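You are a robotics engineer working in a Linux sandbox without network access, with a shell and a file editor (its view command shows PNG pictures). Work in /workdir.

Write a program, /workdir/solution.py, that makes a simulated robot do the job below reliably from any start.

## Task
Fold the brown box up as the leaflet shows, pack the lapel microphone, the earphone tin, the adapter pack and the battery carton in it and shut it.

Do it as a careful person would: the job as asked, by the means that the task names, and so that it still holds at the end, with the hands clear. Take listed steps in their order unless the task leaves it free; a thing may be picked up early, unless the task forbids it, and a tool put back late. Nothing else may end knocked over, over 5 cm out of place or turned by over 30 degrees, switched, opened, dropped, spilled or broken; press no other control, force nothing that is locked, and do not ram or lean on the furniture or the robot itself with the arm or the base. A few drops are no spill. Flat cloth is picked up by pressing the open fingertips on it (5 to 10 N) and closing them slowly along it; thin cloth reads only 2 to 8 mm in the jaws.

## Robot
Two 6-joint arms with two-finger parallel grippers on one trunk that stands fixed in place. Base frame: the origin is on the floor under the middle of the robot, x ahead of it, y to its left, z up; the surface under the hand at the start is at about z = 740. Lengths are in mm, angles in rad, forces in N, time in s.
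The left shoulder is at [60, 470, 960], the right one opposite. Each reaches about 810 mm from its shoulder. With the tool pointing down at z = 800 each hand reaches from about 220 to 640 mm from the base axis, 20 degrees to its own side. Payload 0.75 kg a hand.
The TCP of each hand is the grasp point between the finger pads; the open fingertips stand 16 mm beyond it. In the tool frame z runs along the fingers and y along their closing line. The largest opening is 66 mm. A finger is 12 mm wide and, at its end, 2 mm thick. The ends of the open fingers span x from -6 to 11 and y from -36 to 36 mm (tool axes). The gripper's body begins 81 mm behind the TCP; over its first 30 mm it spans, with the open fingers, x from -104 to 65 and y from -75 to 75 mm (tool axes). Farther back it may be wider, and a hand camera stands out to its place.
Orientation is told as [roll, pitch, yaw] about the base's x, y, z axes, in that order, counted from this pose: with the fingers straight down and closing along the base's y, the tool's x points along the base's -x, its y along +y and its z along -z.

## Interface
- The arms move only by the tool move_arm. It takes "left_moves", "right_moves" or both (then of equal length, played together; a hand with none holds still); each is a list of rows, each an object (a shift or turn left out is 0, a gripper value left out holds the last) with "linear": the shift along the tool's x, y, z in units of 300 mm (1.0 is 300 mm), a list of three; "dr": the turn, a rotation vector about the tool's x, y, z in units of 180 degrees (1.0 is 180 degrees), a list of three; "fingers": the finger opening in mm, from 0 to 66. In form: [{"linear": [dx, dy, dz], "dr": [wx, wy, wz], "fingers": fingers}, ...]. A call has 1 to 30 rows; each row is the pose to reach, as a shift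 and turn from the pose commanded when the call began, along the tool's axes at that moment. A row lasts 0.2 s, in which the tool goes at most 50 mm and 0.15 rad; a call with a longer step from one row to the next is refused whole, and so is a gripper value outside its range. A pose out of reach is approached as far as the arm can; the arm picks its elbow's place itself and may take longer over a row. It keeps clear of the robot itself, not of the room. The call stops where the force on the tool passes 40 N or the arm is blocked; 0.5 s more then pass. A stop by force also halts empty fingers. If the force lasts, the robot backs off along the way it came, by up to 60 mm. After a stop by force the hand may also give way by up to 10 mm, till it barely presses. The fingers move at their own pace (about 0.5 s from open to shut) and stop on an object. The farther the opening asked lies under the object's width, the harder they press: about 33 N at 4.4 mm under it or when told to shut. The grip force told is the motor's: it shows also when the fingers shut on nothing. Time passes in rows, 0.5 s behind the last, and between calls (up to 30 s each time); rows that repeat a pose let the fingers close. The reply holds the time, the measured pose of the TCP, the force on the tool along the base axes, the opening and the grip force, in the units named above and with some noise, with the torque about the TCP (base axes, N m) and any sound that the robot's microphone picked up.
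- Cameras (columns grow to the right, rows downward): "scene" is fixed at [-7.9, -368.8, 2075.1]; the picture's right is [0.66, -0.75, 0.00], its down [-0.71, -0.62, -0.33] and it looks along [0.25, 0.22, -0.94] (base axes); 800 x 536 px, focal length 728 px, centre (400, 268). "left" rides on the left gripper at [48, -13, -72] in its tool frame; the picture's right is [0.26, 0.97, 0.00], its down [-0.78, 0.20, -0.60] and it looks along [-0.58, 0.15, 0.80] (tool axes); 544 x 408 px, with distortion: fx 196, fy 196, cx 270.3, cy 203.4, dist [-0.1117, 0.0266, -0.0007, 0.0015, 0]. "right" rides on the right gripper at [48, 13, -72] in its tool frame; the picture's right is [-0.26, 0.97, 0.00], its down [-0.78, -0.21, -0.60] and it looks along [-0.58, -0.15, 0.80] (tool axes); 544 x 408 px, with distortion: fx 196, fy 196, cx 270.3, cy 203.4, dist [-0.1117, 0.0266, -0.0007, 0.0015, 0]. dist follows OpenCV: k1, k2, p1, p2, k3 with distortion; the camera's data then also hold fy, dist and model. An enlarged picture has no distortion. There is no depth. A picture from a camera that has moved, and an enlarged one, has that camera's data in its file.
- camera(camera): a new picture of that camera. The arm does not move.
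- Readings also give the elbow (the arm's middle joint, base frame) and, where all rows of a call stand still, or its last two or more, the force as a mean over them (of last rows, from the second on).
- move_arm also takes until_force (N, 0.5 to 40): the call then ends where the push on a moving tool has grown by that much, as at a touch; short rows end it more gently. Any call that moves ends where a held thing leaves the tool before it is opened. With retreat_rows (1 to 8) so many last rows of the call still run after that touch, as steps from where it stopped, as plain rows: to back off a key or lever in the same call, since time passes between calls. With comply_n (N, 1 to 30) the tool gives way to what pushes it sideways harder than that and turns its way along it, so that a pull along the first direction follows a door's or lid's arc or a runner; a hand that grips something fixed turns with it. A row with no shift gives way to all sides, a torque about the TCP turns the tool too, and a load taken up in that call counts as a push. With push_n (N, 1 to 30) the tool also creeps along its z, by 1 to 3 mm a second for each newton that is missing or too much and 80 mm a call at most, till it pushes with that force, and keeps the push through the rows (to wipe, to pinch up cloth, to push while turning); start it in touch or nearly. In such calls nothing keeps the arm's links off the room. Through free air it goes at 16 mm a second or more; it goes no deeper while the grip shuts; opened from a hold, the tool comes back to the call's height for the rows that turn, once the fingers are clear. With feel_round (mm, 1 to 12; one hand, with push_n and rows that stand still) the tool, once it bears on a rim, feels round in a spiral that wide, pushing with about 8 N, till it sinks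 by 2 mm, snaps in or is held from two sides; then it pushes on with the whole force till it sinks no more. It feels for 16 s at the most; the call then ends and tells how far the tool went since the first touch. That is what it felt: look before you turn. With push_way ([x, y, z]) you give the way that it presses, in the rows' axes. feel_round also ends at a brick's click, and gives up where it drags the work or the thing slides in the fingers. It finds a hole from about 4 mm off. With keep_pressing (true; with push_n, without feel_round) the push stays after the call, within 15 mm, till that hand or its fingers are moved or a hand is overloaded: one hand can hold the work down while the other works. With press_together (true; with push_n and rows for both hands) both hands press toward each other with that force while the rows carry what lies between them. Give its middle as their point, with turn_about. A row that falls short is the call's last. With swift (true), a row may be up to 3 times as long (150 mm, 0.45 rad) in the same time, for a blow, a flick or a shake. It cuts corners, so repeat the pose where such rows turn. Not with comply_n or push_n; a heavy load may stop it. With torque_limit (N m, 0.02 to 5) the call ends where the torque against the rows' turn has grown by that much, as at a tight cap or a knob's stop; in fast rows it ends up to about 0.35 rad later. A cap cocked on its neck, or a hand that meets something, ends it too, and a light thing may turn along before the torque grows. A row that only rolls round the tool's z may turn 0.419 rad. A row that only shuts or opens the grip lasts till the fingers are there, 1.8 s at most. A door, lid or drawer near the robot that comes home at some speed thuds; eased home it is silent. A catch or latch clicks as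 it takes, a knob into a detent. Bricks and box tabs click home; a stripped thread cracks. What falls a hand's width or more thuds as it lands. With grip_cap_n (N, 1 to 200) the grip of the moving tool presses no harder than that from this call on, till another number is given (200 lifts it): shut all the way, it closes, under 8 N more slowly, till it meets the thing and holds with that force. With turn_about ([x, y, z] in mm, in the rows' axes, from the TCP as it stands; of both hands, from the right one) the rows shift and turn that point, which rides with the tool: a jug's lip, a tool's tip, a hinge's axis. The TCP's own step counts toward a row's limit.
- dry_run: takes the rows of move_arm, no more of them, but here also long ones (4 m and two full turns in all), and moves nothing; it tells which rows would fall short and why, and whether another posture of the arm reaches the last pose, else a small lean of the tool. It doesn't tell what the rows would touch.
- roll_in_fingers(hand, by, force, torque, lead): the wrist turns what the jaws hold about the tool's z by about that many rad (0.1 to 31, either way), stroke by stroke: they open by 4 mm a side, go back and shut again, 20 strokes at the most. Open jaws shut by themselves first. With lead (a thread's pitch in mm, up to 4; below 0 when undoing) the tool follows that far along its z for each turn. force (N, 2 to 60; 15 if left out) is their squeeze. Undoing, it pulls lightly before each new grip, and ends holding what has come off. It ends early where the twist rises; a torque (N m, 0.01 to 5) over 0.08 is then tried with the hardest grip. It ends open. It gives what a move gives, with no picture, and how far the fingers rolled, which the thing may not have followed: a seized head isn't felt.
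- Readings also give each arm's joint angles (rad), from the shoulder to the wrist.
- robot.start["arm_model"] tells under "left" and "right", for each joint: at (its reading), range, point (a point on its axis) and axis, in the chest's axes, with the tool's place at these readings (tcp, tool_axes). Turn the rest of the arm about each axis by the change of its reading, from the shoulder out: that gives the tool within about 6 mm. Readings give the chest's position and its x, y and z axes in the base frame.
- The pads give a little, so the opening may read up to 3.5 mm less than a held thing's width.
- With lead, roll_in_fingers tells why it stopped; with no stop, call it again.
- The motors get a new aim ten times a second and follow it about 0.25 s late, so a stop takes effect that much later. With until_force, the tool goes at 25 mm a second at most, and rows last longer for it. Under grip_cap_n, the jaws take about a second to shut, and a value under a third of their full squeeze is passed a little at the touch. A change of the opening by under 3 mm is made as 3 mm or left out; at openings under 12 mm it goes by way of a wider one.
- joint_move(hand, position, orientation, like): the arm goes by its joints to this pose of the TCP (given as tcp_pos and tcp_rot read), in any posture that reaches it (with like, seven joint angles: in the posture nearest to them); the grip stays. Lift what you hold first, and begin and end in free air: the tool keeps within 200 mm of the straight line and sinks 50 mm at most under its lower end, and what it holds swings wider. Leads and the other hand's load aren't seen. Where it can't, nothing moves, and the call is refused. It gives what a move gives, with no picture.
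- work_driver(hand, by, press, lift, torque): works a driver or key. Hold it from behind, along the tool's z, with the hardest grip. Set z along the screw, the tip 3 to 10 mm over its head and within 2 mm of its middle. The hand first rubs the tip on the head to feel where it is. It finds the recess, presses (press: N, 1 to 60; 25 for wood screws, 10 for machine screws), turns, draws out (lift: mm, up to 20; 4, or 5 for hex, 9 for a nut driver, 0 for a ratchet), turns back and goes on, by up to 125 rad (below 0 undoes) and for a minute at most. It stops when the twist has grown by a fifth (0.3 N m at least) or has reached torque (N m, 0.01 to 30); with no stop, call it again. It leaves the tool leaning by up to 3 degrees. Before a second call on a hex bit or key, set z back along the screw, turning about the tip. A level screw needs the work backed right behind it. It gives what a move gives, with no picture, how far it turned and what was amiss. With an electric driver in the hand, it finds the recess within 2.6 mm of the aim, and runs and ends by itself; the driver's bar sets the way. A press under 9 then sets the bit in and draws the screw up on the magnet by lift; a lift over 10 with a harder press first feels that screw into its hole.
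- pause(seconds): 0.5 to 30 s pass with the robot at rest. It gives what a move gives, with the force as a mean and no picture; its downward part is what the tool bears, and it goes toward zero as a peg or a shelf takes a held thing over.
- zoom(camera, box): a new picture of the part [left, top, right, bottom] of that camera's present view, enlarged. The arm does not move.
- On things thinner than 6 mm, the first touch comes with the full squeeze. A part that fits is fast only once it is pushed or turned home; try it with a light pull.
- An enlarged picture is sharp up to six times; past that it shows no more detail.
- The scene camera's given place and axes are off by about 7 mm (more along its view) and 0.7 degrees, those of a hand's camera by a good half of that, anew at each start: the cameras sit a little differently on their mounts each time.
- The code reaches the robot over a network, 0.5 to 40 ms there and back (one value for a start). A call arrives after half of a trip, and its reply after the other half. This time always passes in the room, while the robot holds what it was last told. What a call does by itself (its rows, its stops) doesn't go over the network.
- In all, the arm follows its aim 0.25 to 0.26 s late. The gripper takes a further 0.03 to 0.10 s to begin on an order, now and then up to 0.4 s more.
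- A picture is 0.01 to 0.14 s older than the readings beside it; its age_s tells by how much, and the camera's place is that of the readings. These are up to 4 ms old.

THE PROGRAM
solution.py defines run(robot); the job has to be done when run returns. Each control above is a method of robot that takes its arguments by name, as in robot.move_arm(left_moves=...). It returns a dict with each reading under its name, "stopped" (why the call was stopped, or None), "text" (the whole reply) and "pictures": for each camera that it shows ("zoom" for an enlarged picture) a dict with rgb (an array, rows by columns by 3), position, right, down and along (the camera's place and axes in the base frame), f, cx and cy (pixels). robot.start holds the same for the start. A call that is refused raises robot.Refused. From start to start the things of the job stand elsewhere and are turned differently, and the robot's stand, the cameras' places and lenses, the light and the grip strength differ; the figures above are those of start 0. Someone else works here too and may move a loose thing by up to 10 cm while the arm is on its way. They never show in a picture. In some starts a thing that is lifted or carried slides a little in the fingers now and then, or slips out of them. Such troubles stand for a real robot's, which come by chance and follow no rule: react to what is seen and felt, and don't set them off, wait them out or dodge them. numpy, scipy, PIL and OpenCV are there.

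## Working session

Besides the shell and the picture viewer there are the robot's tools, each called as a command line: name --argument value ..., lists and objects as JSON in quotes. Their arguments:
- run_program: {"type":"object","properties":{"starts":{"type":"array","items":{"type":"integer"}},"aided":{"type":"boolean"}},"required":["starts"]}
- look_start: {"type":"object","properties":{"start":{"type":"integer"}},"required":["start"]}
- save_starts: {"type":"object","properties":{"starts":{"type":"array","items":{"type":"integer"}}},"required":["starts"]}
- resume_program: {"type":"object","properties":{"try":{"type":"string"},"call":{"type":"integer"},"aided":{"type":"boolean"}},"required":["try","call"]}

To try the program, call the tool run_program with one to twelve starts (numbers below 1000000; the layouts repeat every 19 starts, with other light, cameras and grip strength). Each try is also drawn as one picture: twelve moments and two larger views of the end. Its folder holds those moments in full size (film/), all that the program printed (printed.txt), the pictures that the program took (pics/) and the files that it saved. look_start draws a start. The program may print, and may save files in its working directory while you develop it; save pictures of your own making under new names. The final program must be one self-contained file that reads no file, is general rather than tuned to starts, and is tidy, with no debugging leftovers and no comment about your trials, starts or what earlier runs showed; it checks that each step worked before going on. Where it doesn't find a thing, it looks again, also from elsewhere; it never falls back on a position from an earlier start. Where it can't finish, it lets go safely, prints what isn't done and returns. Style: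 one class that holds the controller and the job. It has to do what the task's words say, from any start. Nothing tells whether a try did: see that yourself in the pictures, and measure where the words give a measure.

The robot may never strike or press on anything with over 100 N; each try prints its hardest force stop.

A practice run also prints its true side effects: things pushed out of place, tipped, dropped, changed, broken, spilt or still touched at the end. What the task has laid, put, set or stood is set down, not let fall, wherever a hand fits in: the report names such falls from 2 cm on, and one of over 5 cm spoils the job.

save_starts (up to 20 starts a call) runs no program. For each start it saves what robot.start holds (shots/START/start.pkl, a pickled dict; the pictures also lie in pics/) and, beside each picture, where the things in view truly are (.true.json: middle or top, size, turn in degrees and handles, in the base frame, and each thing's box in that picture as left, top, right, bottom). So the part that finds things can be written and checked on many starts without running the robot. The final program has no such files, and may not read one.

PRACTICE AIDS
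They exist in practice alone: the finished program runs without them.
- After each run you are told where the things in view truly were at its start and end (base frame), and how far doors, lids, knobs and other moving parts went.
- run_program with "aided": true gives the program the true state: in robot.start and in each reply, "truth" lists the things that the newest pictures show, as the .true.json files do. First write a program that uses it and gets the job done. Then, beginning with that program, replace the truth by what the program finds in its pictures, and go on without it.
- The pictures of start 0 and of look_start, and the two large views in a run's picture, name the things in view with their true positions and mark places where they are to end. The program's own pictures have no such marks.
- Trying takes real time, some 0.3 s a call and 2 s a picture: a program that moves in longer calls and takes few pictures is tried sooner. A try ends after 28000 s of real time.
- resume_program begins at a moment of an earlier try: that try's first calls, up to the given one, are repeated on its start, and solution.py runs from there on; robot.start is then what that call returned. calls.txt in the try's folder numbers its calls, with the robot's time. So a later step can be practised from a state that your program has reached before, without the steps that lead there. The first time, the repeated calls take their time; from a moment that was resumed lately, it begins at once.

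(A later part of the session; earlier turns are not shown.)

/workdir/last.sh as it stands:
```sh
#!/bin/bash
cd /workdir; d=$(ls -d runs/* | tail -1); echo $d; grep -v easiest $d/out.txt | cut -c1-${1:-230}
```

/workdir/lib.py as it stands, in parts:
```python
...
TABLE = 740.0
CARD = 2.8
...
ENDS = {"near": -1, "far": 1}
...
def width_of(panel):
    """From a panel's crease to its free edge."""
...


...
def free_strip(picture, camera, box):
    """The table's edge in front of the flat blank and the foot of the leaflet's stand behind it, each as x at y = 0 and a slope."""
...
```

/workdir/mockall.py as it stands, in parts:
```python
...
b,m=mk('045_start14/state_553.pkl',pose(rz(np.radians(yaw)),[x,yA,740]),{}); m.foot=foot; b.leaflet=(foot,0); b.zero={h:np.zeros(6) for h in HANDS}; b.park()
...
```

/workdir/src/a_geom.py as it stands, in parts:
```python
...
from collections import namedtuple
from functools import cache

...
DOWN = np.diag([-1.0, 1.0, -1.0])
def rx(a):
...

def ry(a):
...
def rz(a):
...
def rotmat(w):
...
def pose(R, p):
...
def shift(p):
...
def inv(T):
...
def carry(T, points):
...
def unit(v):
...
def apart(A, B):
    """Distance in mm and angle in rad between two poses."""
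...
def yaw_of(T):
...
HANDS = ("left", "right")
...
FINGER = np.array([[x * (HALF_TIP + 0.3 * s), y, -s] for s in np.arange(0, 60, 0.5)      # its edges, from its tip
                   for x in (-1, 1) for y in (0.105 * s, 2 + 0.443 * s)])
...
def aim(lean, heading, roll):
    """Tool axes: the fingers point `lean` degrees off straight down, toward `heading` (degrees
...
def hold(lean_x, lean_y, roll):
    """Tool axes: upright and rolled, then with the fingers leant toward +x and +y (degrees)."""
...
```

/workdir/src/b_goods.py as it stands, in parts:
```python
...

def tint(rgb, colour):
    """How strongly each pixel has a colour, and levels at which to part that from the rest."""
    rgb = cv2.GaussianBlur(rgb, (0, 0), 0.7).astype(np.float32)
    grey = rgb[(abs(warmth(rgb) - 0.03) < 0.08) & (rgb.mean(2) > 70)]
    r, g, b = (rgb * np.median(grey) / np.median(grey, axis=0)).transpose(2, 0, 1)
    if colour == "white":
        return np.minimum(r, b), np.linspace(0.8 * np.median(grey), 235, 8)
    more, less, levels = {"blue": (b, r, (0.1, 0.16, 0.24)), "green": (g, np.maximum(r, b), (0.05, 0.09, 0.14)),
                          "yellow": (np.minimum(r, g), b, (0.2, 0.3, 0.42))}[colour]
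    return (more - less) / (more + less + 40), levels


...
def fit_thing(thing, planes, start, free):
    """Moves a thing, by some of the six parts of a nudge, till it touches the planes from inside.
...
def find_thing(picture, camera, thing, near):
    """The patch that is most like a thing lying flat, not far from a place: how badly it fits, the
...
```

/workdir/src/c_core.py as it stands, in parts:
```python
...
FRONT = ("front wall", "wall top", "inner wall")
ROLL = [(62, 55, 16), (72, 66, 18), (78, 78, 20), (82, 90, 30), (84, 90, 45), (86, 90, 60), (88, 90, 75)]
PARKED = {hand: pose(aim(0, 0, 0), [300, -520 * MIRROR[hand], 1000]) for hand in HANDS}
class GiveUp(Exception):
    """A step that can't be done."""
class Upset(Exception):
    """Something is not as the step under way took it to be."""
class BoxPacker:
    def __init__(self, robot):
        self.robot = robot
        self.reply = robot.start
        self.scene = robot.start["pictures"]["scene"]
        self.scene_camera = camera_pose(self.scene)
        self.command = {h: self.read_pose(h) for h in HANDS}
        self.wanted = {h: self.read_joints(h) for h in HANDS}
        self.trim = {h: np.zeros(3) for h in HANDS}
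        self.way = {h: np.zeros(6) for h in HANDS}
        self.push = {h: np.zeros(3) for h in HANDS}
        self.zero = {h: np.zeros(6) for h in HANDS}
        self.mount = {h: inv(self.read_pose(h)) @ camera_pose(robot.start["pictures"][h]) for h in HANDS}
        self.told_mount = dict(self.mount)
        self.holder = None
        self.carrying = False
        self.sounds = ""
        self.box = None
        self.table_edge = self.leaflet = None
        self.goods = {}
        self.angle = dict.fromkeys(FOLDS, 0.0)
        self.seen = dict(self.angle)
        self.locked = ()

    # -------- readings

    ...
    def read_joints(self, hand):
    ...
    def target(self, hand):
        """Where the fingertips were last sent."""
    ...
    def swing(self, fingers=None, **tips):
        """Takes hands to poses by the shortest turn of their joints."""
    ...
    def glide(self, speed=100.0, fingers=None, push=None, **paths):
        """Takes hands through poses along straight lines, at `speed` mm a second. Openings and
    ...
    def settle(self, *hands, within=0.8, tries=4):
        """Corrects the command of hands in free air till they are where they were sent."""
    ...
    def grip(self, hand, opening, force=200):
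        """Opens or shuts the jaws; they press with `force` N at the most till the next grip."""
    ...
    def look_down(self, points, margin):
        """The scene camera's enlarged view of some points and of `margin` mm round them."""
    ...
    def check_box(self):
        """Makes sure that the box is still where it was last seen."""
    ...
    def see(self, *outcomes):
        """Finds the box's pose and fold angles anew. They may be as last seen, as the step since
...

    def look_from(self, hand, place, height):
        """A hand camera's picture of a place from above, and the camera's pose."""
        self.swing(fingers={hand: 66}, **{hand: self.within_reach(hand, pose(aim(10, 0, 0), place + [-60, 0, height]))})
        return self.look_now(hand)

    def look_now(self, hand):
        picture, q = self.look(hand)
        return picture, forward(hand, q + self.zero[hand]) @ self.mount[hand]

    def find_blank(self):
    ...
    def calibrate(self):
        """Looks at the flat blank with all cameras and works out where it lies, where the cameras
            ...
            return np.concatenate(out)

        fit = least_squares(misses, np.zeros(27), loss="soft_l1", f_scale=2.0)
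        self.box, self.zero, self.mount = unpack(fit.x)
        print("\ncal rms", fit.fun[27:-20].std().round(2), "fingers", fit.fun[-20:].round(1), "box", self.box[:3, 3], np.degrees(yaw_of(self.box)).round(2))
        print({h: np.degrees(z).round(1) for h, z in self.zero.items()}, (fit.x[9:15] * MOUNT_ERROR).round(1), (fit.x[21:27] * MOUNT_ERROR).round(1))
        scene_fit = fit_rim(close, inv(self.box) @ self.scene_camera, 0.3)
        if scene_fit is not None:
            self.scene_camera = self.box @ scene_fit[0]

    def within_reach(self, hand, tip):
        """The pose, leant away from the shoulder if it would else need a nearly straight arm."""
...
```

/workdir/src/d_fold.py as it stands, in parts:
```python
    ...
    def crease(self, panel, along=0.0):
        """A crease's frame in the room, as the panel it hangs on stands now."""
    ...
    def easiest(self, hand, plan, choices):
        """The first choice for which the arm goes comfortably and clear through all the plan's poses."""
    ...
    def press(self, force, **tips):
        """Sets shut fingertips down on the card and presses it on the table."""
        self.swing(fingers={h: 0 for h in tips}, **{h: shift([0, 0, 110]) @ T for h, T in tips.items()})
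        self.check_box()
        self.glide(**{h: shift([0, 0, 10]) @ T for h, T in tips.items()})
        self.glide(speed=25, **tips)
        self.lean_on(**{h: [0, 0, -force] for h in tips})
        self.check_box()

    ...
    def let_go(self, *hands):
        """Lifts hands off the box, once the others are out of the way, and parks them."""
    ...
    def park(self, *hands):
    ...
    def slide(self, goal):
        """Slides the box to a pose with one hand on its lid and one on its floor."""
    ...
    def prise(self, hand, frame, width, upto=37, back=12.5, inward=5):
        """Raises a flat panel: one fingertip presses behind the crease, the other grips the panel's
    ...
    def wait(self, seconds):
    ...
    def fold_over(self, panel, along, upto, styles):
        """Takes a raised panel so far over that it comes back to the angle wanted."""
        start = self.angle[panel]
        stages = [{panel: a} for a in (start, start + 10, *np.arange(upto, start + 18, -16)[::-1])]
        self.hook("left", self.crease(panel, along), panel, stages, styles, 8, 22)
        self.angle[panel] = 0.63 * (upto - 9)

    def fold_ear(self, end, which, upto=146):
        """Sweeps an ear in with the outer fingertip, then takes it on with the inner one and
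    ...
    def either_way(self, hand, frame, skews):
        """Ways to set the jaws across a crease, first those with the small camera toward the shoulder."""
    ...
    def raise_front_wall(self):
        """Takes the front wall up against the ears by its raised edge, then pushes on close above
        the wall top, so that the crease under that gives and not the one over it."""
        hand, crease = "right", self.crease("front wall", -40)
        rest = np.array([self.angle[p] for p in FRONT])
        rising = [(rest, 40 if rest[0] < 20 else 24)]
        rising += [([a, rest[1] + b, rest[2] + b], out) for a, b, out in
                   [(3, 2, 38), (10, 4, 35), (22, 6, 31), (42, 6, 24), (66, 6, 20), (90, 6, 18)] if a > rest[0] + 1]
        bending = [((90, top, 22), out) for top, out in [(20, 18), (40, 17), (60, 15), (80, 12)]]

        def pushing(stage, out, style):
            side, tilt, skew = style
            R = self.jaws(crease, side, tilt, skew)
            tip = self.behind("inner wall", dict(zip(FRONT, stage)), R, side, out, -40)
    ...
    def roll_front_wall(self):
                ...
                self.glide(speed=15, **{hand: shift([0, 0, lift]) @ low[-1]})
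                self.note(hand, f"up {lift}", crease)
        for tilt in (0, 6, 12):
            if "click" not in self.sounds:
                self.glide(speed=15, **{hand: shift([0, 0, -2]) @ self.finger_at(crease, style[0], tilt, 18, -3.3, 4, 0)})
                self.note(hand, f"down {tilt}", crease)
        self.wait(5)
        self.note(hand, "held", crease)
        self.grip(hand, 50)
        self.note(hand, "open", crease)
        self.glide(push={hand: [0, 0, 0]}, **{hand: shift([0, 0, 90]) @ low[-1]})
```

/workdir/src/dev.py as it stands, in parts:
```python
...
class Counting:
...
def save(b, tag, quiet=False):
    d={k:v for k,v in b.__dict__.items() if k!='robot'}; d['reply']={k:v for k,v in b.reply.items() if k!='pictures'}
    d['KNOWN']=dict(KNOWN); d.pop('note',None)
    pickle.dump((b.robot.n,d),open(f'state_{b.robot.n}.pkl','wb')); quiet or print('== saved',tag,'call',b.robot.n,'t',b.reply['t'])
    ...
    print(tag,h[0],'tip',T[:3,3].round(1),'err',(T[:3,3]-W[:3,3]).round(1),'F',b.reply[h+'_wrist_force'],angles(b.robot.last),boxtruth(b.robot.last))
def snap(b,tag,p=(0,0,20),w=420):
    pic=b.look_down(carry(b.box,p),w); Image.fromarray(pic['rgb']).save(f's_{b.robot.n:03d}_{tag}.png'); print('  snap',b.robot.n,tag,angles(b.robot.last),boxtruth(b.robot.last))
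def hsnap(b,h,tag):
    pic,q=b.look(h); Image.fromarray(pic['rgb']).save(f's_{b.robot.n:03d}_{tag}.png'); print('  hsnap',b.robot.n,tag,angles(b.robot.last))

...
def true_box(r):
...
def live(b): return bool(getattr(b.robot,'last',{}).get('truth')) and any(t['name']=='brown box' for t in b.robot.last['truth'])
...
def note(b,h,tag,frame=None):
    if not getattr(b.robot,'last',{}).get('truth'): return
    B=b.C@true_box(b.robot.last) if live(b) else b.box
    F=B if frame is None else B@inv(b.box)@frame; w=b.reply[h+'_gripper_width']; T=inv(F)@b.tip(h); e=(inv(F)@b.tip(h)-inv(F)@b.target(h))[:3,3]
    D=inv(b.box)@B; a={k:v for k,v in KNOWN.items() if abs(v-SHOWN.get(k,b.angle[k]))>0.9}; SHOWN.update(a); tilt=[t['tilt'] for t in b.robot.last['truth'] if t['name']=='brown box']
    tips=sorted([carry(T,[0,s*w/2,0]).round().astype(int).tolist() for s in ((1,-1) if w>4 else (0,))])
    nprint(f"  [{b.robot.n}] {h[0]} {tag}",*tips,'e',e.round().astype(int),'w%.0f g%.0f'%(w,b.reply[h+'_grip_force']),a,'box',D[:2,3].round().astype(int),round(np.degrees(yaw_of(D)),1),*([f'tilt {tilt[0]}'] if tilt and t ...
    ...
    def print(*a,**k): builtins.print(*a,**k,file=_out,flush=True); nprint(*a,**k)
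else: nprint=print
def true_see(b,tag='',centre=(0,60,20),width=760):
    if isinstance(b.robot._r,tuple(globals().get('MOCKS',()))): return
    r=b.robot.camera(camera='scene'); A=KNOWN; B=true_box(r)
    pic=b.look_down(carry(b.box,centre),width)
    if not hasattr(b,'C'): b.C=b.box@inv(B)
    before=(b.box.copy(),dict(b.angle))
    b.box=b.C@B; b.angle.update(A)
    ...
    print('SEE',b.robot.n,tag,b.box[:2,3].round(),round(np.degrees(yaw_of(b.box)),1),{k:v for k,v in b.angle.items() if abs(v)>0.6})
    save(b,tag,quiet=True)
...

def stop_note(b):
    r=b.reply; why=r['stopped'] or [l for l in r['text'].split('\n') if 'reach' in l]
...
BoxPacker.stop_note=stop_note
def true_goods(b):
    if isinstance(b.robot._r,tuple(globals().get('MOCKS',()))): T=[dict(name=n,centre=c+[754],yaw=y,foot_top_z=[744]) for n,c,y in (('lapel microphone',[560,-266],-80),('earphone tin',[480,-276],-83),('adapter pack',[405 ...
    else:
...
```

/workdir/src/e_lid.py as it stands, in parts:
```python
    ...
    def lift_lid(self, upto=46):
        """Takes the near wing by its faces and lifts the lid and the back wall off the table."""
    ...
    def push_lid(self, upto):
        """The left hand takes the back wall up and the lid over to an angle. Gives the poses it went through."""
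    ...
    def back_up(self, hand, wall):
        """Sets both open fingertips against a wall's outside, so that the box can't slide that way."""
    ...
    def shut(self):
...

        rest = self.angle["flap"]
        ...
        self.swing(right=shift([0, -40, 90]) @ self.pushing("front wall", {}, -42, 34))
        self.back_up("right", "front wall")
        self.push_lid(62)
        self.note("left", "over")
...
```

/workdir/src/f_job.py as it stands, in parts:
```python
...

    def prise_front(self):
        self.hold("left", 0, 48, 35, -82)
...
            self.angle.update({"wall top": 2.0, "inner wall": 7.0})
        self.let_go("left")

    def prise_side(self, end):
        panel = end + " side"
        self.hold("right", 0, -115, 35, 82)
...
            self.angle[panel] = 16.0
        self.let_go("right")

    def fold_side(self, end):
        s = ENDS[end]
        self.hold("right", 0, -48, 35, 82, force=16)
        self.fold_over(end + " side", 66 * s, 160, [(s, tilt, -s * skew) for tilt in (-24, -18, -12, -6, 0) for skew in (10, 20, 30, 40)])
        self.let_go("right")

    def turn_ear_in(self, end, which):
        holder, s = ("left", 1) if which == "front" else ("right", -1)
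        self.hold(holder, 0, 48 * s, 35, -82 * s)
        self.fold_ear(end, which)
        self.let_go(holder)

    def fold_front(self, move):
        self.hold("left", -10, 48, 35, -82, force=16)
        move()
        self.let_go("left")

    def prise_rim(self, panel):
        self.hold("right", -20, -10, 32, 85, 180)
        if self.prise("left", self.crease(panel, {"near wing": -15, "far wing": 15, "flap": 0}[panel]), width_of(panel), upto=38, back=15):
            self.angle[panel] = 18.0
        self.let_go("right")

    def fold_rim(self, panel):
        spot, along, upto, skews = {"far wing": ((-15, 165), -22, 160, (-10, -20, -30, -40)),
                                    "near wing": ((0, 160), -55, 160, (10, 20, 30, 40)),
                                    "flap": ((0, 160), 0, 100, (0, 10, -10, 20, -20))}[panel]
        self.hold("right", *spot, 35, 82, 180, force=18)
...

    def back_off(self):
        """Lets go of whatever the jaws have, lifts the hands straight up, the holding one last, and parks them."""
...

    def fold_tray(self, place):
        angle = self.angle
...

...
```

```bash
cd /workdir && python3 - <<'P'
s=open('src/b_goods.py').read()
a=s.index('Thing = '); b=s.index('def tint')
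s=s[:a]+'''# Size, radius of the corners, heights between which the colour is at its widest, colour, place in the box.
Thing = namedtuple("Thing", "size corner flank colour spot")
GOODS = {"earphone tin": Thing((49, 49, 20), 24.5, (7, 10), "white", (34, 50)),
         "battery carton": Thing((32, 56, 18), 0.5, (-9, 9), "green", (-36, 46)),
         "lapel microphone": Thing((46, 82, 21), 8.0, (-4.5, 4.5), "blue", (34, -26)),
         "adapter pack": Thing((36, 74, 20), 0.5, (-10, 10), "yellow", (-36, -29))}
FOOT = TABLE + 3.5                     # between the heights of the goods' tray and the box's floor


def body(thing, whole=False):
    """Points that span a thing, or what has its colour."""
    half, ways = np.array(thing.size) / 2, np.radians(np.arange(7.5, 360, 15))
    ways = np.c_[np.cos(ways), np.sin(ways)]
    rim = np.sign(ways) * (half[:2] - thing.corner) + thing.corner * ways
    return np.array([(x, y, z) for x, y in rim for z in ((-half[2], half[2]) if whole else thing.flank)])


def jaws_frame(thing, G):
    """A frame in the middle of a thing with x along the way to shut the jaws and y level; and the thing's width that way."""
    across = 0 if abs(G[2, 0]) < 0.7 else 2
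    x = G[:3, across]
    if thing.colour == "white" and across == 0 and abs(G[2, 2]) < 0.98:
        x = unit(np.cross([0, 0, 1], G[:3, 2]))
    x = x if x[0] > 0 else -x
    y = unit(np.cross([0, 0, 1], x))
    return pose(np.column_stack([x, y, np.cross(x, y)]), G[:3, 3]), thing.size[across]


def lies_flat(G):
    return abs(G[2, 2]) > 0.98


'''+s[b:]
s=s.replace('''    if thing.colour == "white" and across == 0 and abs(G[2, 2]) < 0.98:
        x = unit(np.cross([0, 0, 1], G[:3, 2]))
''','''    if thing.size[0] == thing.size[1]:
        across = 0 if abs(G[2, 2]) > 0.5 else 2
        x = np.eye(3)[0] if lies_flat(G) else G[:3, 2] if across else unit(np.cross([0, 0, 1], G[:3, 2]))
''')
open('src/b_goods.py','w').write(s)

s=open('src/c_core.py').read()
a=s.index('    def look_from'); b=s.index('    def look_now')
s=s[:a]+'''    def look_from(self, hand, place, distance, style=(15, 0, 0)):
        """A hand camera's picture of a place that the fingers point at, and the camera's pose."""
        self.swing(fingers={hand: 66}, **{hand: self.within_reach(hand, pose(aim(*style), place) @ shift([0, 0, -distance]))})
        return self.look_now(hand)

'''+s[b:]
s=s.replace('''        self.goods = {}
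''','''        self.goods = {}
        self.first_seen = {}
        self.set_down = set()
''')
open('src/c_core.py','w').write(s)
P
cat > src/e_goods.py <<'P'

    # -------- the goods

    def find(self, name):
        """Looks for a thing with the scene camera and, unless that shows it clearly, with the right hand's."""
        near = self.goods[name][:3, 3] if name in self.goods else carry(self.box, [0, -220, 10])
        picture = self.look_down(np.array([near, carry(self.box, [0, 0, 10])]), 170)
        found = find_thing(picture, self.scene_camera, GOODS[name], near)
        self.find_note(name, picture, self.scene_camera, found)
        if found and found[0] < 0.8:
            self.goods[name] = found[1]
        else:
            self.study(name, found[1][:3, 3] if found else near)
            self.park()
        self.first_seen.setdefault(name, self.goods[name])

    def study(self, name, near):
        """Looks at a thing from several sides, as it may lean on something or lie on its side."""
        thing, views = GOODS[name], []
        for distance, style in ((170, (15, 0, 0)), (130, (20, 90, 90)), (130, (25, 60, -70)), (260, (10, 0, 30))):
            if distance > 200 and len(views) > 1:
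                break
            picture, camera = self.look_from("right", np.r_[near[:2], TABLE + 20], distance, style)
            found = find_thing(picture, camera, thing, near)
            self.find_note(name, picture, camera, found)
            if found:
                views.append(found)
                near = found[1][:3, 3]
        if not views:
            raise GiveUp(f"the {name} is nowhere to be seen")
        planes, start = np.concatenate([view[2] for view in views]), min(views, key=lambda view: view[0])[1]
        tips = [rx(0.6), rx(-0.6), ry(0.6), ry(-0.6), rx(np.pi / 2), ry(np.pi / 2)]
        tipped = min((fit_thing(thing, planes, start @ pose(R, [0, 0, 12]), range(6)) for R in tips), key=lambda fit: fit[0])
        flat = fit_thing(thing, planes, start, (0, 1, 5))
        self.goods[name] = flat[1] if flat[0] < tipped[0] + 0.35 else tipped[1]
        print("  study", name, round(flat[0], 2), round(tipped[0], 2), (inv(self.box) @ self.goods[name])[:3].round(2).tolist())
        self.swing(right=self.within_reach("right", shift([0, 0, 60]) @ self.target("right")))

    def inside(self, name):
        x, y, z = carry(inv(self.box) @ self.goods[name], body(GOODS[name], True)).T
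        return abs(x).max() < 99 and abs(y).max() < 92 and z.max() < 42

    def wall_gap(self, tip, opening):
        """How far the fingers stay from the tray's walls."""
        fingers = np.concatenate([(FINGER[::5] + [0, opening / 2, 0]) * [1, s, 1] for s in (1, -1)])
        x, y, z = carry(inv(self.box) @ tip, fingers).T
        return np.maximum(abs(np.maximum(abs(x) - 96, np.maximum(y - 88, -88 - y))) - 4, z - 51).min()

    def grasp(self, name):
        """How to take a thing as it lies to its place in the box or, if it doesn't lie flat, back to
        where it was: the fingertips' poses at both ends, and the thing's width between them."""
        thing, G = GOODS[name], self.goods[name]
        frame, width = jaws_frame(thing, G)
        if lies_flat(G):
            there = self.box @ shift([*thing.spot, CARD + thing.size[2] / 2])
        else:
            up = frame[:3, :3].T @ G[:3, 2] * np.sign(G[2, 2])
            there = pose(rotmat(unit([up[1], -up[0], 0]) * min(np.arccos(up[2]), 0.65)), self.first_seen[name][:3, 3])
            there[2, 3] += FOOT + 2 - carry(there @ inv(frame) @ G, body(thing, True))[:, 2].min()

        def ends(style):
            lean, out, flip = style
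            R = ry(-np.radians(out)) @ rx(np.radians(lean)) @ rz(flip * np.pi / 2) @ DOWN
            return [T @ pose(R, [0, 6 * np.tan(np.radians(lean)), -3]) for T in (frame, there)]

        outs = (0, 4, 8, 12, -6, 18, -12, -18) if width != thing.size[2] else (0, 15, -15, 30, -30)
        styles = [(lean, out, flip) for out in outs for lean in (*range(0, 40, 4), *range(-6, -40, -6)) for flip in (1, -1)]
        styles.sort(key=lambda k: max(2 - min(self.wall_gap(T, width + 12) for T in ends(k)), 0) // 2)
        return *ends(self.easiest("right", lambda k: [shift([0, 0, z]) @ T for T in ends(k) for z in (0, 65)], styles)), width

    def approach(self, name):
        """Brings the right hand over a thing and makes sure by its camera how that lies. Gives the grasp."""
        for _ in range(3):
            pick, _, width = self.grasp(name)
            self.swing(fingers={"right": 66}, right=self.within_reach("right", shift([0, 0, 20]) @ pick @ shift([0, 0, -75])))
            if not lies_flat(self.goods[name]):
                return self.grasp(name)
            picture, camera = self.look_now("right")
            found = find_thing(picture, camera, GOODS[name], pick[:3, 3])
            self.find_note(name, picture, camera, found)
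            if found and found[0] < 0.9:
                moved, self.goods[name] = apart(found[1], self.goods[name])[0], found[1]
                if moved < 25:
                    return self.grasp(name)
            else:
                self.swing(right=self.within_reach("right", shift([0, 0, 60]) @ self.target("right")))
                self.study(name, (found[1] if found else pick)[:3, 3])
        return self.grasp(name)

    def fetch(self, name):
        """Picks a thing up and sets it down as its grasp says, going low till it has to cross a wall."""
        def above(T, z):
            return shift([0, 0, z]) @ T

        self.set_down.discard(name)
        pick, place, width = self.approach(name)
        flat, gate = lies_flat(self.goods[name]), 110 + GOODS[name].size[1] / 2
        self.glide(fingers={"right": min(width + 18, 66)}, right=[above(pick, 65), above(pick, 24)])
        self.settle("right")
        self.glide(speed=40, right=pick)
        self.settle("right", tries=1)
        self.note("right", "at " + name)
        if abs(self.grip("right", 0, 25) - width + 1) > 6:
            raise Upset(f"the jaws have missed the {name}")
        way = [above(pick, 64), above(place, 64)]
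        if flat and carry(inv(self.box), pick[:3, 3])[1] < -gate:
            before = shift((-gate - GOODS[name].spot[1]) * self.box[:3, 1]) @ place
            way = [above(pick, 28), above(before, 30), above(before, 64), way[-1]]
        self.carrying = True
        try:
            self.glide(speed=80, right=way[:-1])
            self.check_box()
            self.glide(speed=80, right=[way[-1], above(place, 8)])
            self.settle("right", tries=2)
            self.glide(speed=20, right=above(place, -1))
            if flat and self.reply["right_gripper_width"] > width - 7:
                self.set_down.add(name)
        except Upset:
            if self.grip("right", 0, 25) > width - 7:
                self.glide(right=above(self.target("right"), max(pick[2, 3] + 64 - self.target("right")[2, 3], 0)))
                self.glide(speed=60, right=[above(pick, 64), above(pick, 1)])
            raise
        finally:
            self.carrying = False
        self.note("right", "down")
        self.grip("right", min(width + 10, 66))
        self.goods[name] = place @ inv(pick) @ self.goods[name]
        self.glide(right=above(place, 75))
        self.park()
P
python3 - <<'P'
s=open('/workdir/src/f_job.py').read()
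a=s.index('    def prise_front'); b=s.index('    def back_off'); c=s.index('    def fold_tray')
steps='''    def prise_front(self):
        self.hold("left", -10, 48, 35, -82)
        if self.prise("right", self.crease("wall top"), 52.8, upto=32, back=8, inward=0):
            self.angle["inner wall"] = 8.0
        self.let_go("left")

    def prise_side(self, end):
        panel = end + " side"
        self.hold("right", 0, -115, 35, 82)
        if self.prise("left", self.crease(panel, 66 * ENDS[end]), width_of(panel)):
            self.angle[panel] = 15.0
        self.let_go("right")

    def fold_side(self, end):
        s = ENDS[end]
        self.hold("right", 0, -48, 35, 82, force=16)
        self.fold_over(end + " side", 66 * s, 160, [(s, tilt, -s * skew) for tilt in (-24, -18, -12, -6, 0) for skew in (10, 20, 30, 40)])
        self.angle.update({f"{end} front ear": -38.0, f"{end} back ear": -38.0})
        self.let_go("right")

    def turn_ear_in(self, end, which):
        holder, s = ("left", 1) if which == "front" else ("right", -1)
        self.hold(holder, 0, 48 * s, 35, -82 * s)
        self.fold_ear(end, which)
        self.let_go(holder)

    def fold_front(self, move):
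        self.hold("left", -10, 48, 35, -82, force=16)
        move()
        self.let_go("left")

    def prise_rim(self, panel):
        self.hold("right", -20, -10, 32, 85, 180)
        if self.prise("left", self.crease(panel, {"near wing": -15, "far wing": 15, "flap": 0}[panel]), width_of(panel), upto=38, back=15):
            self.angle[panel] = 15.0
        self.let_go("right")

    def fold_rim(self, panel):
        spot, along, upto, skews = {"far wing": ((-15, 165), -22, 160, (-10, -20, -30, -40)),
                                    "near wing": ((0, 160), -55, 160, (10, 20, 30, 40)),
                                    "flap": ((0, 160), 0, 100, (0, 10, -10, 20, -20))}[panel]
        self.hold("right", *spot, 35, 82, 180, force=18)
        ways = self.either_way("left", self.crease(panel, along), skews)
        self.fold_over(panel, along, upto, [(side, tilt, skew) for tilt in (-24, -18, -12) for side, skew in ways])
        self.let_go("right")

    def raise_lid(self):
        self.hold("right", -20, -10, 32, 85, 180, force=14)
        self.lift_lid(56)
        self.angle["back wall"] = 19.0
        self.let_go("right")

    def raise_back_wall(self):
        self.hold("right", -20, -10, 32, 85, 180, force=14)
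        poses = self.push_lid(12)
        self.wait(4)
        self.glide(left=poses[:1:-1] + [shift([0, 60, 30]) @ poses[2]])
        self.angle["back wall"] = 37.0
        self.let_go("right")

    # -------- doing a step till it has worked

    def attempt(self, step, *outcomes):
        """One go at a step, with the box at its place, and a look at what came of it."""
        if self.place is not None and self.astray(22, 6):
            self.bring_to(self.place)
        self.step_note(step)
        try:
            step()
        except Upset as why:
            print("  upset:", why)
            self.back_off()
        self.see(*outcomes)

    def until(self, done, step, what, *outcomes, tries=4):
        for _ in range(tries):
            if done():
                return
            self.attempt(step, *outcomes)
        if not done():
            raise GiveUp(f"{what} didn't work")

    def astray(self, mm, degrees):
        return np.greater(apart(self.box, self.place), (mm, np.radians(degrees))).any()

    def bring_to(self, place):
        self.place = place
        for _ in range(5):
            if self.astray(12, 3.5):
                self.step_note(self.slide)
                try:
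                    self.slide(place)
                except Upset as why:
                    print("  upset:", why)
                    self.back_off()
                self.see()
        if self.astray(22, 6):
            raise GiveUp("the box won't slide to where both hands reach it")

    def prise_up(self, panel, prise):
        """Two goes at most at raising a flat panel a little; so little is hard to see, and the fold will tell."""
        for _ in range(2):
            if self.angle[panel] < 8:
                self.attempt(prise)

    def fold_up(self, panel, least, prise, fold):
        """Folds a panel till it rests at an angle, prising it anew where the finger didn't get under it."""
        for _ in range(4):
            self.attempt(fold)
            if self.angle[panel] > least:
                return
            if self.angle[panel] < 25:
                self.attempt(prise)
        if self.angle[panel] < least - 6:
            raise GiveUp(f"the {panel} won't stay folded")

'''
rest='''    # -------- the job

    def fold_tray(self):
        angle = self.angle
        for end in ENDS:
            self.prise_up(end + " side", partial(self.prise_side, end))
        for end in ENDS:
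            self.fold_up(end + " side", 89, partial(self.prise_side, end), partial(self.fold_side, end))
        for which in ("front", "back"):
            for end in ENDS:
                ear = f"{end} {which} ear"
                self.until(lambda: angle[ear] > 75, partial(self.turn_ear_in, end, which), "folding the " + ear)
        self.attempt(self.prise_front)
        self.fold_up("front wall", 40, self.prise_front, partial(self.fold_front, self.raise_front_wall))
        self.until(lambda: angle["front wall"] > 82 and "click" in self.sounds, partial(self.fold_front, self.roll_front_wall),
                   "locking the front wall", dict(zip(FRONT, (56, 55, 25))))
        angle.update(LOCKED)
        self.seen, self.locked = dict(angle), tuple(LOCKED)

    def fold_rims(self):
        for panel in ("near wing", "far wing", "flap"):
            self.prise_up(panel, partial(self.prise_rim, panel))
        for panel, least in (("far wing", 87), ("near wing", 87), ("flap", 48)):
            self.fold_up(panel, least, partial(self.prise_rim, panel), partial(self.fold_rim, panel))

    def fold_back_wall(self):
        self.until(lambda: self.angle["back wall"] > 12, self.raise_lid, "lifting the lid")
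        self.place = None
        self.until(lambda: self.angle["back wall"] > 30, self.raise_back_wall, "raising the back wall")

    def pack(self):
        def packed(name):
            self.find(name)
            return name in self.set_down and self.inside(name)

        for _ in range(2):
            for name in GOODS:
                self.until(partial(packed, name), partial(self.fetch, name), "packing the " + name, tries=5)

    def shut_lid(self):
        self.until(lambda: self.angle["lid"] > 85 and self.angle["back wall"] > 82, self.shut, "shutting the lid",
                   {"back wall": 50.0, "lid": 44.0, "flap": 68.0})

    def places(self):
        """Where the box is to lie for folding its tray, for folding its lid and for packing."""
        edge, (foot, slope) = self.table_edge[0], self.leaflet
        x = max(min(430, foot + 160 * slope - 185), edge + 80)
        print("edge", edge, "foot", self.leaflet, "x", x)
        return shift([x, 90, TABLE]), shift([x, -55 - max(x - 430, 0), TABLE]), shift([max(x, edge + 105), -55, TABLE])

    def job(self):
        self.find_blank()
        self.calibrate()
        self.see()
        for place, stage in zip(self.places(), (self.fold_tray, self.fold_rims, self.fold_back_wall)):
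            self.bring_to(place)
            stage()
        self.pack()
        self.shut_lid()
'''
open('/workdir/src/f_job.py','w').write(s[:a]+steps+s[b:c]+rest)
s=open('/workdir/src/c_core.py').read()
s=s.replace('ROLL = [','''LOCKED = {"front wall": 89.5, "wall top": 80.0, "inner wall": 99.0, "near side": 90.0, "far side": 90.0,
          "near front ear": 89.5, "far front ear": 89.5}
ROLL = [''',1).replace("        self.locked = ()\n","        self.locked = ()\n        self.place = None\n")
s=s.replace('''            self.scene_camera = self.box @ scene_fit[0]
''','''            self.scene_camera = self.box @ scene_fit[0]
        self.table_edge, self.leaflet = free_strip(self.robot.camera(camera="scene")["pictures"]["scene"], self.scene_camera, self.box)
''')
open('/workdir/src/c_core.py','w').write(s)
s=open('/workdir/src/a_geom.py').read().replace("import cache","import cache, partial")
open('/workdir/src/a_geom.py','w').write(s)
s=open('/workdir/src/d_fold.py').read()
s=s.replace("        start = self.angle[panel]\n        stages","        start = self.angle[panel] if self.angle[panel] > 30 else 13.0\n        stages")
s=s.replace('''        rest = np.array([self.angle[p] for p in FRONT])
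        rising =''','''        rest = np.array([self.angle[p] for p in FRONT] if self.angle["front wall"] > 10 else [0, 1, 5])
        rising =''')
s=s.replace('''        self.grip(hand, 50)
''','''        self.angle.update({p: LOCKED[p] for p in FRONT})
        self.grip(hand, 50)
''')
open('/workdir/src/d_fold.py','w').write(s)
s=open('/workdir/src/e_lid.py').read()
s=s.replace('''        self.back_up("right", "front wall")
''','''        self.check_box()
        self.back_up("right", "front wall")
''')
open('/workdir/src/e_lid.py','w').write(s)

s=open('/workdir/src/dev.py').read()
a=s.index('def true_see'); b=s.index('def stop_note'); c=s.index('def true_goods')
s=s[:a]+s[b:c]+'''
def mocked(b): return isinstance(b.robot._r,tuple(globals().get('MOCKS',())))
def step_note(b,step):
    f=getattr(step,'func',step); b.tag='_'.join([f.__name__]+[getattr(a,'__name__',str(a)).replace(' ','_') for a in getattr(step,'args',())])
    save(b,'',quiet=True); print('STEP',b.tag,b.robot.n)
def see_note(b,pic,camera,guesses,wrong,box,angle):
    d=dict(pic=pic,camera=camera,before=b.box.copy(),guesses=guesses,box=box,angle=angle,joints={h:b.read_joints(h)+b.zero[h] for h in HANDS},lines=(b.table_edge,b.leaflet),locked=b.locked); err=''
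    if 'truth' in b.robot.start:
        r=b.robot.last if live(b) else b.robot.camera(camera='scene')
        if live(b):
            B=true_box(r)
            if not hasattr(b,'C'): b.C=box@inv(B)
            D=inv(b.C@B)@box; d['true']=(b.C@B,dict(KNOWN))
            err={k:round(v) for k,v in KNOWN.items() if abs(v-angle[k])>4}
            if apart(D,np.eye(4))[0]>2.5: err['xy']=D[:2,3].round().tolist()
    n=f'{b.robot.n:03d}_{b.tag}'; pickle.dump(d,open(f'w_{n}.pkl','wb')); Image.fromarray(pic['rgb']).save(f's_{n}.png')
    print('SEE',b.robot.n,b.tag,box[:2,3].round(),round(np.degrees(yaw_of(box)),1),{k:round(float(v),1) for k,v in angle.items() if abs(v)>0.6},'|',f'misfit {wrong:.2f}' if wrong>0.015 else '',f'TRUE {err}' if err else '')
def check_note(b,pic,box):
    d,a=apart(box,b.box)
    if d>5 or a>0.04: print('  check',b.robot.n,round(d),round(np.degrees(a),1)); Image.fromarray(pic['rgb']).save(f's_{b.robot.n:03d}_check.png')
def find_note(b,name,pic,camera,found):
    T=[t for t in b.robot.last.get('truth',[]) if t['name']==name]
    pickle.dump(dict(pic=pic,camera=camera,name=name,truth=T,C=getattr(b,'C',None),box=b.box),open(f'f_{b.robot.n:03d}.pkl','wb')); Image.fromarray(pic['rgb']).save(f's_{b.robot.n:03d}_find.png')
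    print('  find',b.robot.n,name,'hand' if 'dist' in pic else 'scene',*([round(found[0],2),(inv(b.box)@found[1])[:2,3].round(),round(np.degrees(yaw_of(inv(b.box)@found[1])))] if found else [None]),*[('TRUE',carry(inv(b.box)@b.C,t['centre']).round().tolist(),t['tilt']) for t in T if t['tilt']>2 or not found or np.linalg.norm(carry(b.C,t['centre'])-found[1][:3,3])>5])
BoxPacker.tag='flat'
for f in (step_note,see_note,check_note,find_note): setattr(BoxPacker,f.__name__,f)
'''
s=s.replace("d.pop('note',None)","d.pop('note',None)").replace("B=b.C@true_box(b.robot.last) if live(b) else b.box","B=b.C@true_box(b.robot.last) if live(b) and hasattr(b,'C') else b.box")
s=s.replace("    if not getattr(b.robot,'last',{}).get('truth'): return\n","    if mocked(b): return\n").replace("tilt=[t['tilt'] for t in b.robot.last['truth'] if","tilt=[t['tilt'] for t in b.robot.last.get('truth',[]) if")
a=s.index('def snap'); b=s.index('def hsnap')
s=s[:a]+s[b:]
open('/workdir/src/dev.py','w').write(s)
P
cat > outs.sh <<'P'
#!/bin/bash
# outs.sh N : short account of the last N runs
cd /workdir; for d in $(ls -d runs/* | tail -${1:-1}); do echo "== $d"; python3 - $d $2 <<'Q'
import sys,re,ast
prev={}; line=''; brief=len(sys.argv)>2; steps=[]
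for l in open(sys.argv[1]+'/out.txt'):
    l=l.rstrip()
    if l.startswith('STEP'): line=l[5:]; steps.append(line.split()[0])
    elif l.startswith('SEE'):
        m=re.match(r'SEE (\d+) \S+ (\[.*?\]) (\S+) (\{.*\}) \|(.*)',l); A=eval(m.group(4))
        ch={k:round(v) for k,v in A.items() if abs(v-prev.get(k,0))>3}; prev=A
        if not brief or m.group(5).strip() or (len(steps)>1 and steps[-1] in steps[:-1] and steps[-1]!='slide') or steps[-1:]==['shut']: print(' ',line,'->',*re.sub(r'[.\[\]]','',m.group(2)).split(),m.group(3),ch or '',m.group(5).strip())
        line=''
    elif 'easiest' in l:
        if float(l.split()[-1])<-3: print('   ',l.strip())
    elif l.startswith('  find'):
        w=l.split()
        if 'TRUE' in l or 'None' in l or float(w[5])>0.6: print('  ',l)
    elif l.startswith(('left','right','blank','{','SOUND')) and 'thud' not in l or not l: pass
    elif l.startswith('cal rms'): print('   ',l[:13],l[l.index('box'):])
    else: print('   ',l[:220])
print('  steps',len(steps),'slides',steps.count('slide'))
Q
done | tr -d "'" | sed 's/np.float64//g'
P
./mk.sh e15.py; cat mockall.py
```

```text
"""whole job in the mock for a place: python3 mockall.py x foot [yA yB yaw]"""
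from srch import *
import sys
x,foot=float(sys.argv[1]),float(sys.argv[2]); yA,yB,yaw=[float(v) for v in (sys.argv[3:6] or (90,-45,0))]; only=sys.argv[6:] 
lib.snap=lambda *a,**k:None
b,m=mk('045_start14/state_553.pkl',pose(rz(np.radians(yaw)),[x,yA,740]),{}); m.foot=foot; b.leaflet=(foot,0); b.zero={h:np.zeros(6) for h in HANDS}; b.park()
gr=BoxPacker.grip
def do(name,f,after={}):
    m.trace=[]
    if only and not any(o in name for o in only): b.angle.update(after); return
    with contextlib.redirect_stdout(io.StringIO()) as o:
        try: f()
        except GiveUp as e: print('easiest GIVEUP',e,'-99'); b.holder=None; b.park()
    m.trace=m.trace[::2]; b.angle.update(after)
    m.report(name+' '+' '.join(l.strip()[8:].replace(' ','') for l in o.getvalue().split('\n') if 'easiest' in l and float(l.split()[-1])<0),8)
pr=BoxPacker.prise; BoxPacker.wait=lambda b,s:b.reply.update({h+'_gripper_width':50 for h in HANDS}) 
do('prise front',b.prise_front,{'wall top':2,'inner wall':7})
for e in ENDS: do('prise '+e+' side',lambda:b.prise_side(e),{e+' side':16})
for e in ENDS: do('fold '+e+' side',lambda:b.fold_side(e),{e+' side':89})
for w in ('front','back'):
    for e in ENDS: do(f'{e} {w} ear',lambda:b.turn_ear_in(e,w),{f'{e} {w} ear':86})
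do('raise front',lambda:b.fold_front(b.raise_front_wall),dict(zip(FRONT,(52,39,10))))
do('roll front',lambda:b.fold_front(b.roll_front_wall),dict(zip(FRONT,(89.5,80,99))))
B=pose(rz(np.radians(yaw)),[x,yB,740]); do('slide',lambda:b.slide(B)); b.box=B
for p in ('near wing','far wing','flap'): do('prise '+p,lambda:b.prise_rim(p),{p:18})
for p in ('far wing','near wing','flap'): do('fold '+p,lambda:b.fold_rim(p),{p:60 if p=='flap' else 92})
do('lift lid',b.raise_lid,{'back wall':19}); do('back wall',b.raise_back_wall,{'back wall':37})
do('shut',b.shut)
```

```bash
cd /workdir; ls; wc -l src/*.py; cat mk.sh; cat e15.py; cat outs.sh
```

```text
__pycache__
an1.py
an10.py
an11.py
an12.py
an13.py
an14.py
an2.py
an3.py
an4.py
an5.py
an6.py
an7.py
an8.py
an9.py
e1.py
e10.py
e11.py
e12.py
e13.py
e14.py
e15.py
e16.py
e17.py
e2.py
e3.py
e4.py
e5.py
e6.py
e7.py
e8.py
e9.py
last.sh
lib.py
lib0.py
mk.sh
mock.py
mockall.py
notes.sh
outs.sh
pics
rect.py
runs
sheet.py
shots
solution.py
src
srch.py
start0
t1.py
tmp
vis0.py
vt0.py
vt1.py
vt2.py
vt3.py
vt4.py
vt5.py
vt6.py
vt7.py
vt8.py
  184 src/a_geom.py
  217 src/b_blank.py
  158 src/b_fit.py
   90 src/b_goods.py
  327 src/c_core.py
  341 src/d_fold.py
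   92 src/dev.py
  129 src/e_goods.py
   98 src/e_lid.py
  194 src/f_job.py
 1830 total
#!/bin/bash
cd /workdir; cat src/[a-c]_*.py $(ls src/[d-g]_*.py 2>/dev/null) src/dev.py $1 > solution.py; cat src/[a-c]_*.py $(ls src/[d-g]_*.py 2>/dev/null) src/dev.py > lib.py; python3 -m py_compile solution.py
def run(robot):
    b=begin(robot)
    try: b.job()
    except GiveUp as e:
        print('GIVEUP',e,b.robot.n); b.back_off()
#!/bin/bash
# outs.sh N : short account of the last N runs
cd /workdir; for d in $(ls -d runs/* | tail -${1:-1}); do echo "== $d"; python3 - $d $2 <<'Q'
import sys,re,ast
prev={}; line=''; brief=len(sys.argv)>2; steps=[]
for l in open(sys.argv[1]+'/out.txt'):
    l=l.rstrip()
    if l.startswith('STEP'): line=l[5:]; steps.append(line.split()[0])
    elif l.startswith('SEE'):
        m=re.match(r'SEE (\d+) \S+ (\[.*?\]) (\S+) (\{.*\}) \|(.*)',l); A=eval(m.group(4))
        ch={k:round(v) for k,v in A.items() if abs(v-prev.get(k,0))>3}; prev=A
        if not brief or m.group(5).strip() or (len(steps)>1 and steps[-1] in steps[:-1] and steps[-1]!='slide') or steps[-1:]==['shut']: print(' ',line,'->',*re.sub(r'[.\[\]]','',m.group(2)).split(),m.group(3),ch or '',m.group(5).strip())
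        line=''
    elif 'easiest' in l:
        if float(l.split()[-1])<-3: print('   ',l.strip())
    elif l.startswith('  find'):
        w=l.split()
        if 'TRUE' in l or 'None' in l or float(w[5])>0.6: print('  ',l)
    elif l.startswith(('left','right','blank','{','SOUND')) and 'thud' not in l or not l: pass
    elif l.startswith('cal rms'): print('   ',l[:13],l[l.index('box'):])
    else: print('   ',l[:220])
print('  steps',len(steps),'slides',steps.count('slide'))
Q
done | tr -d "'" | sed 's/np.float64//g'
```

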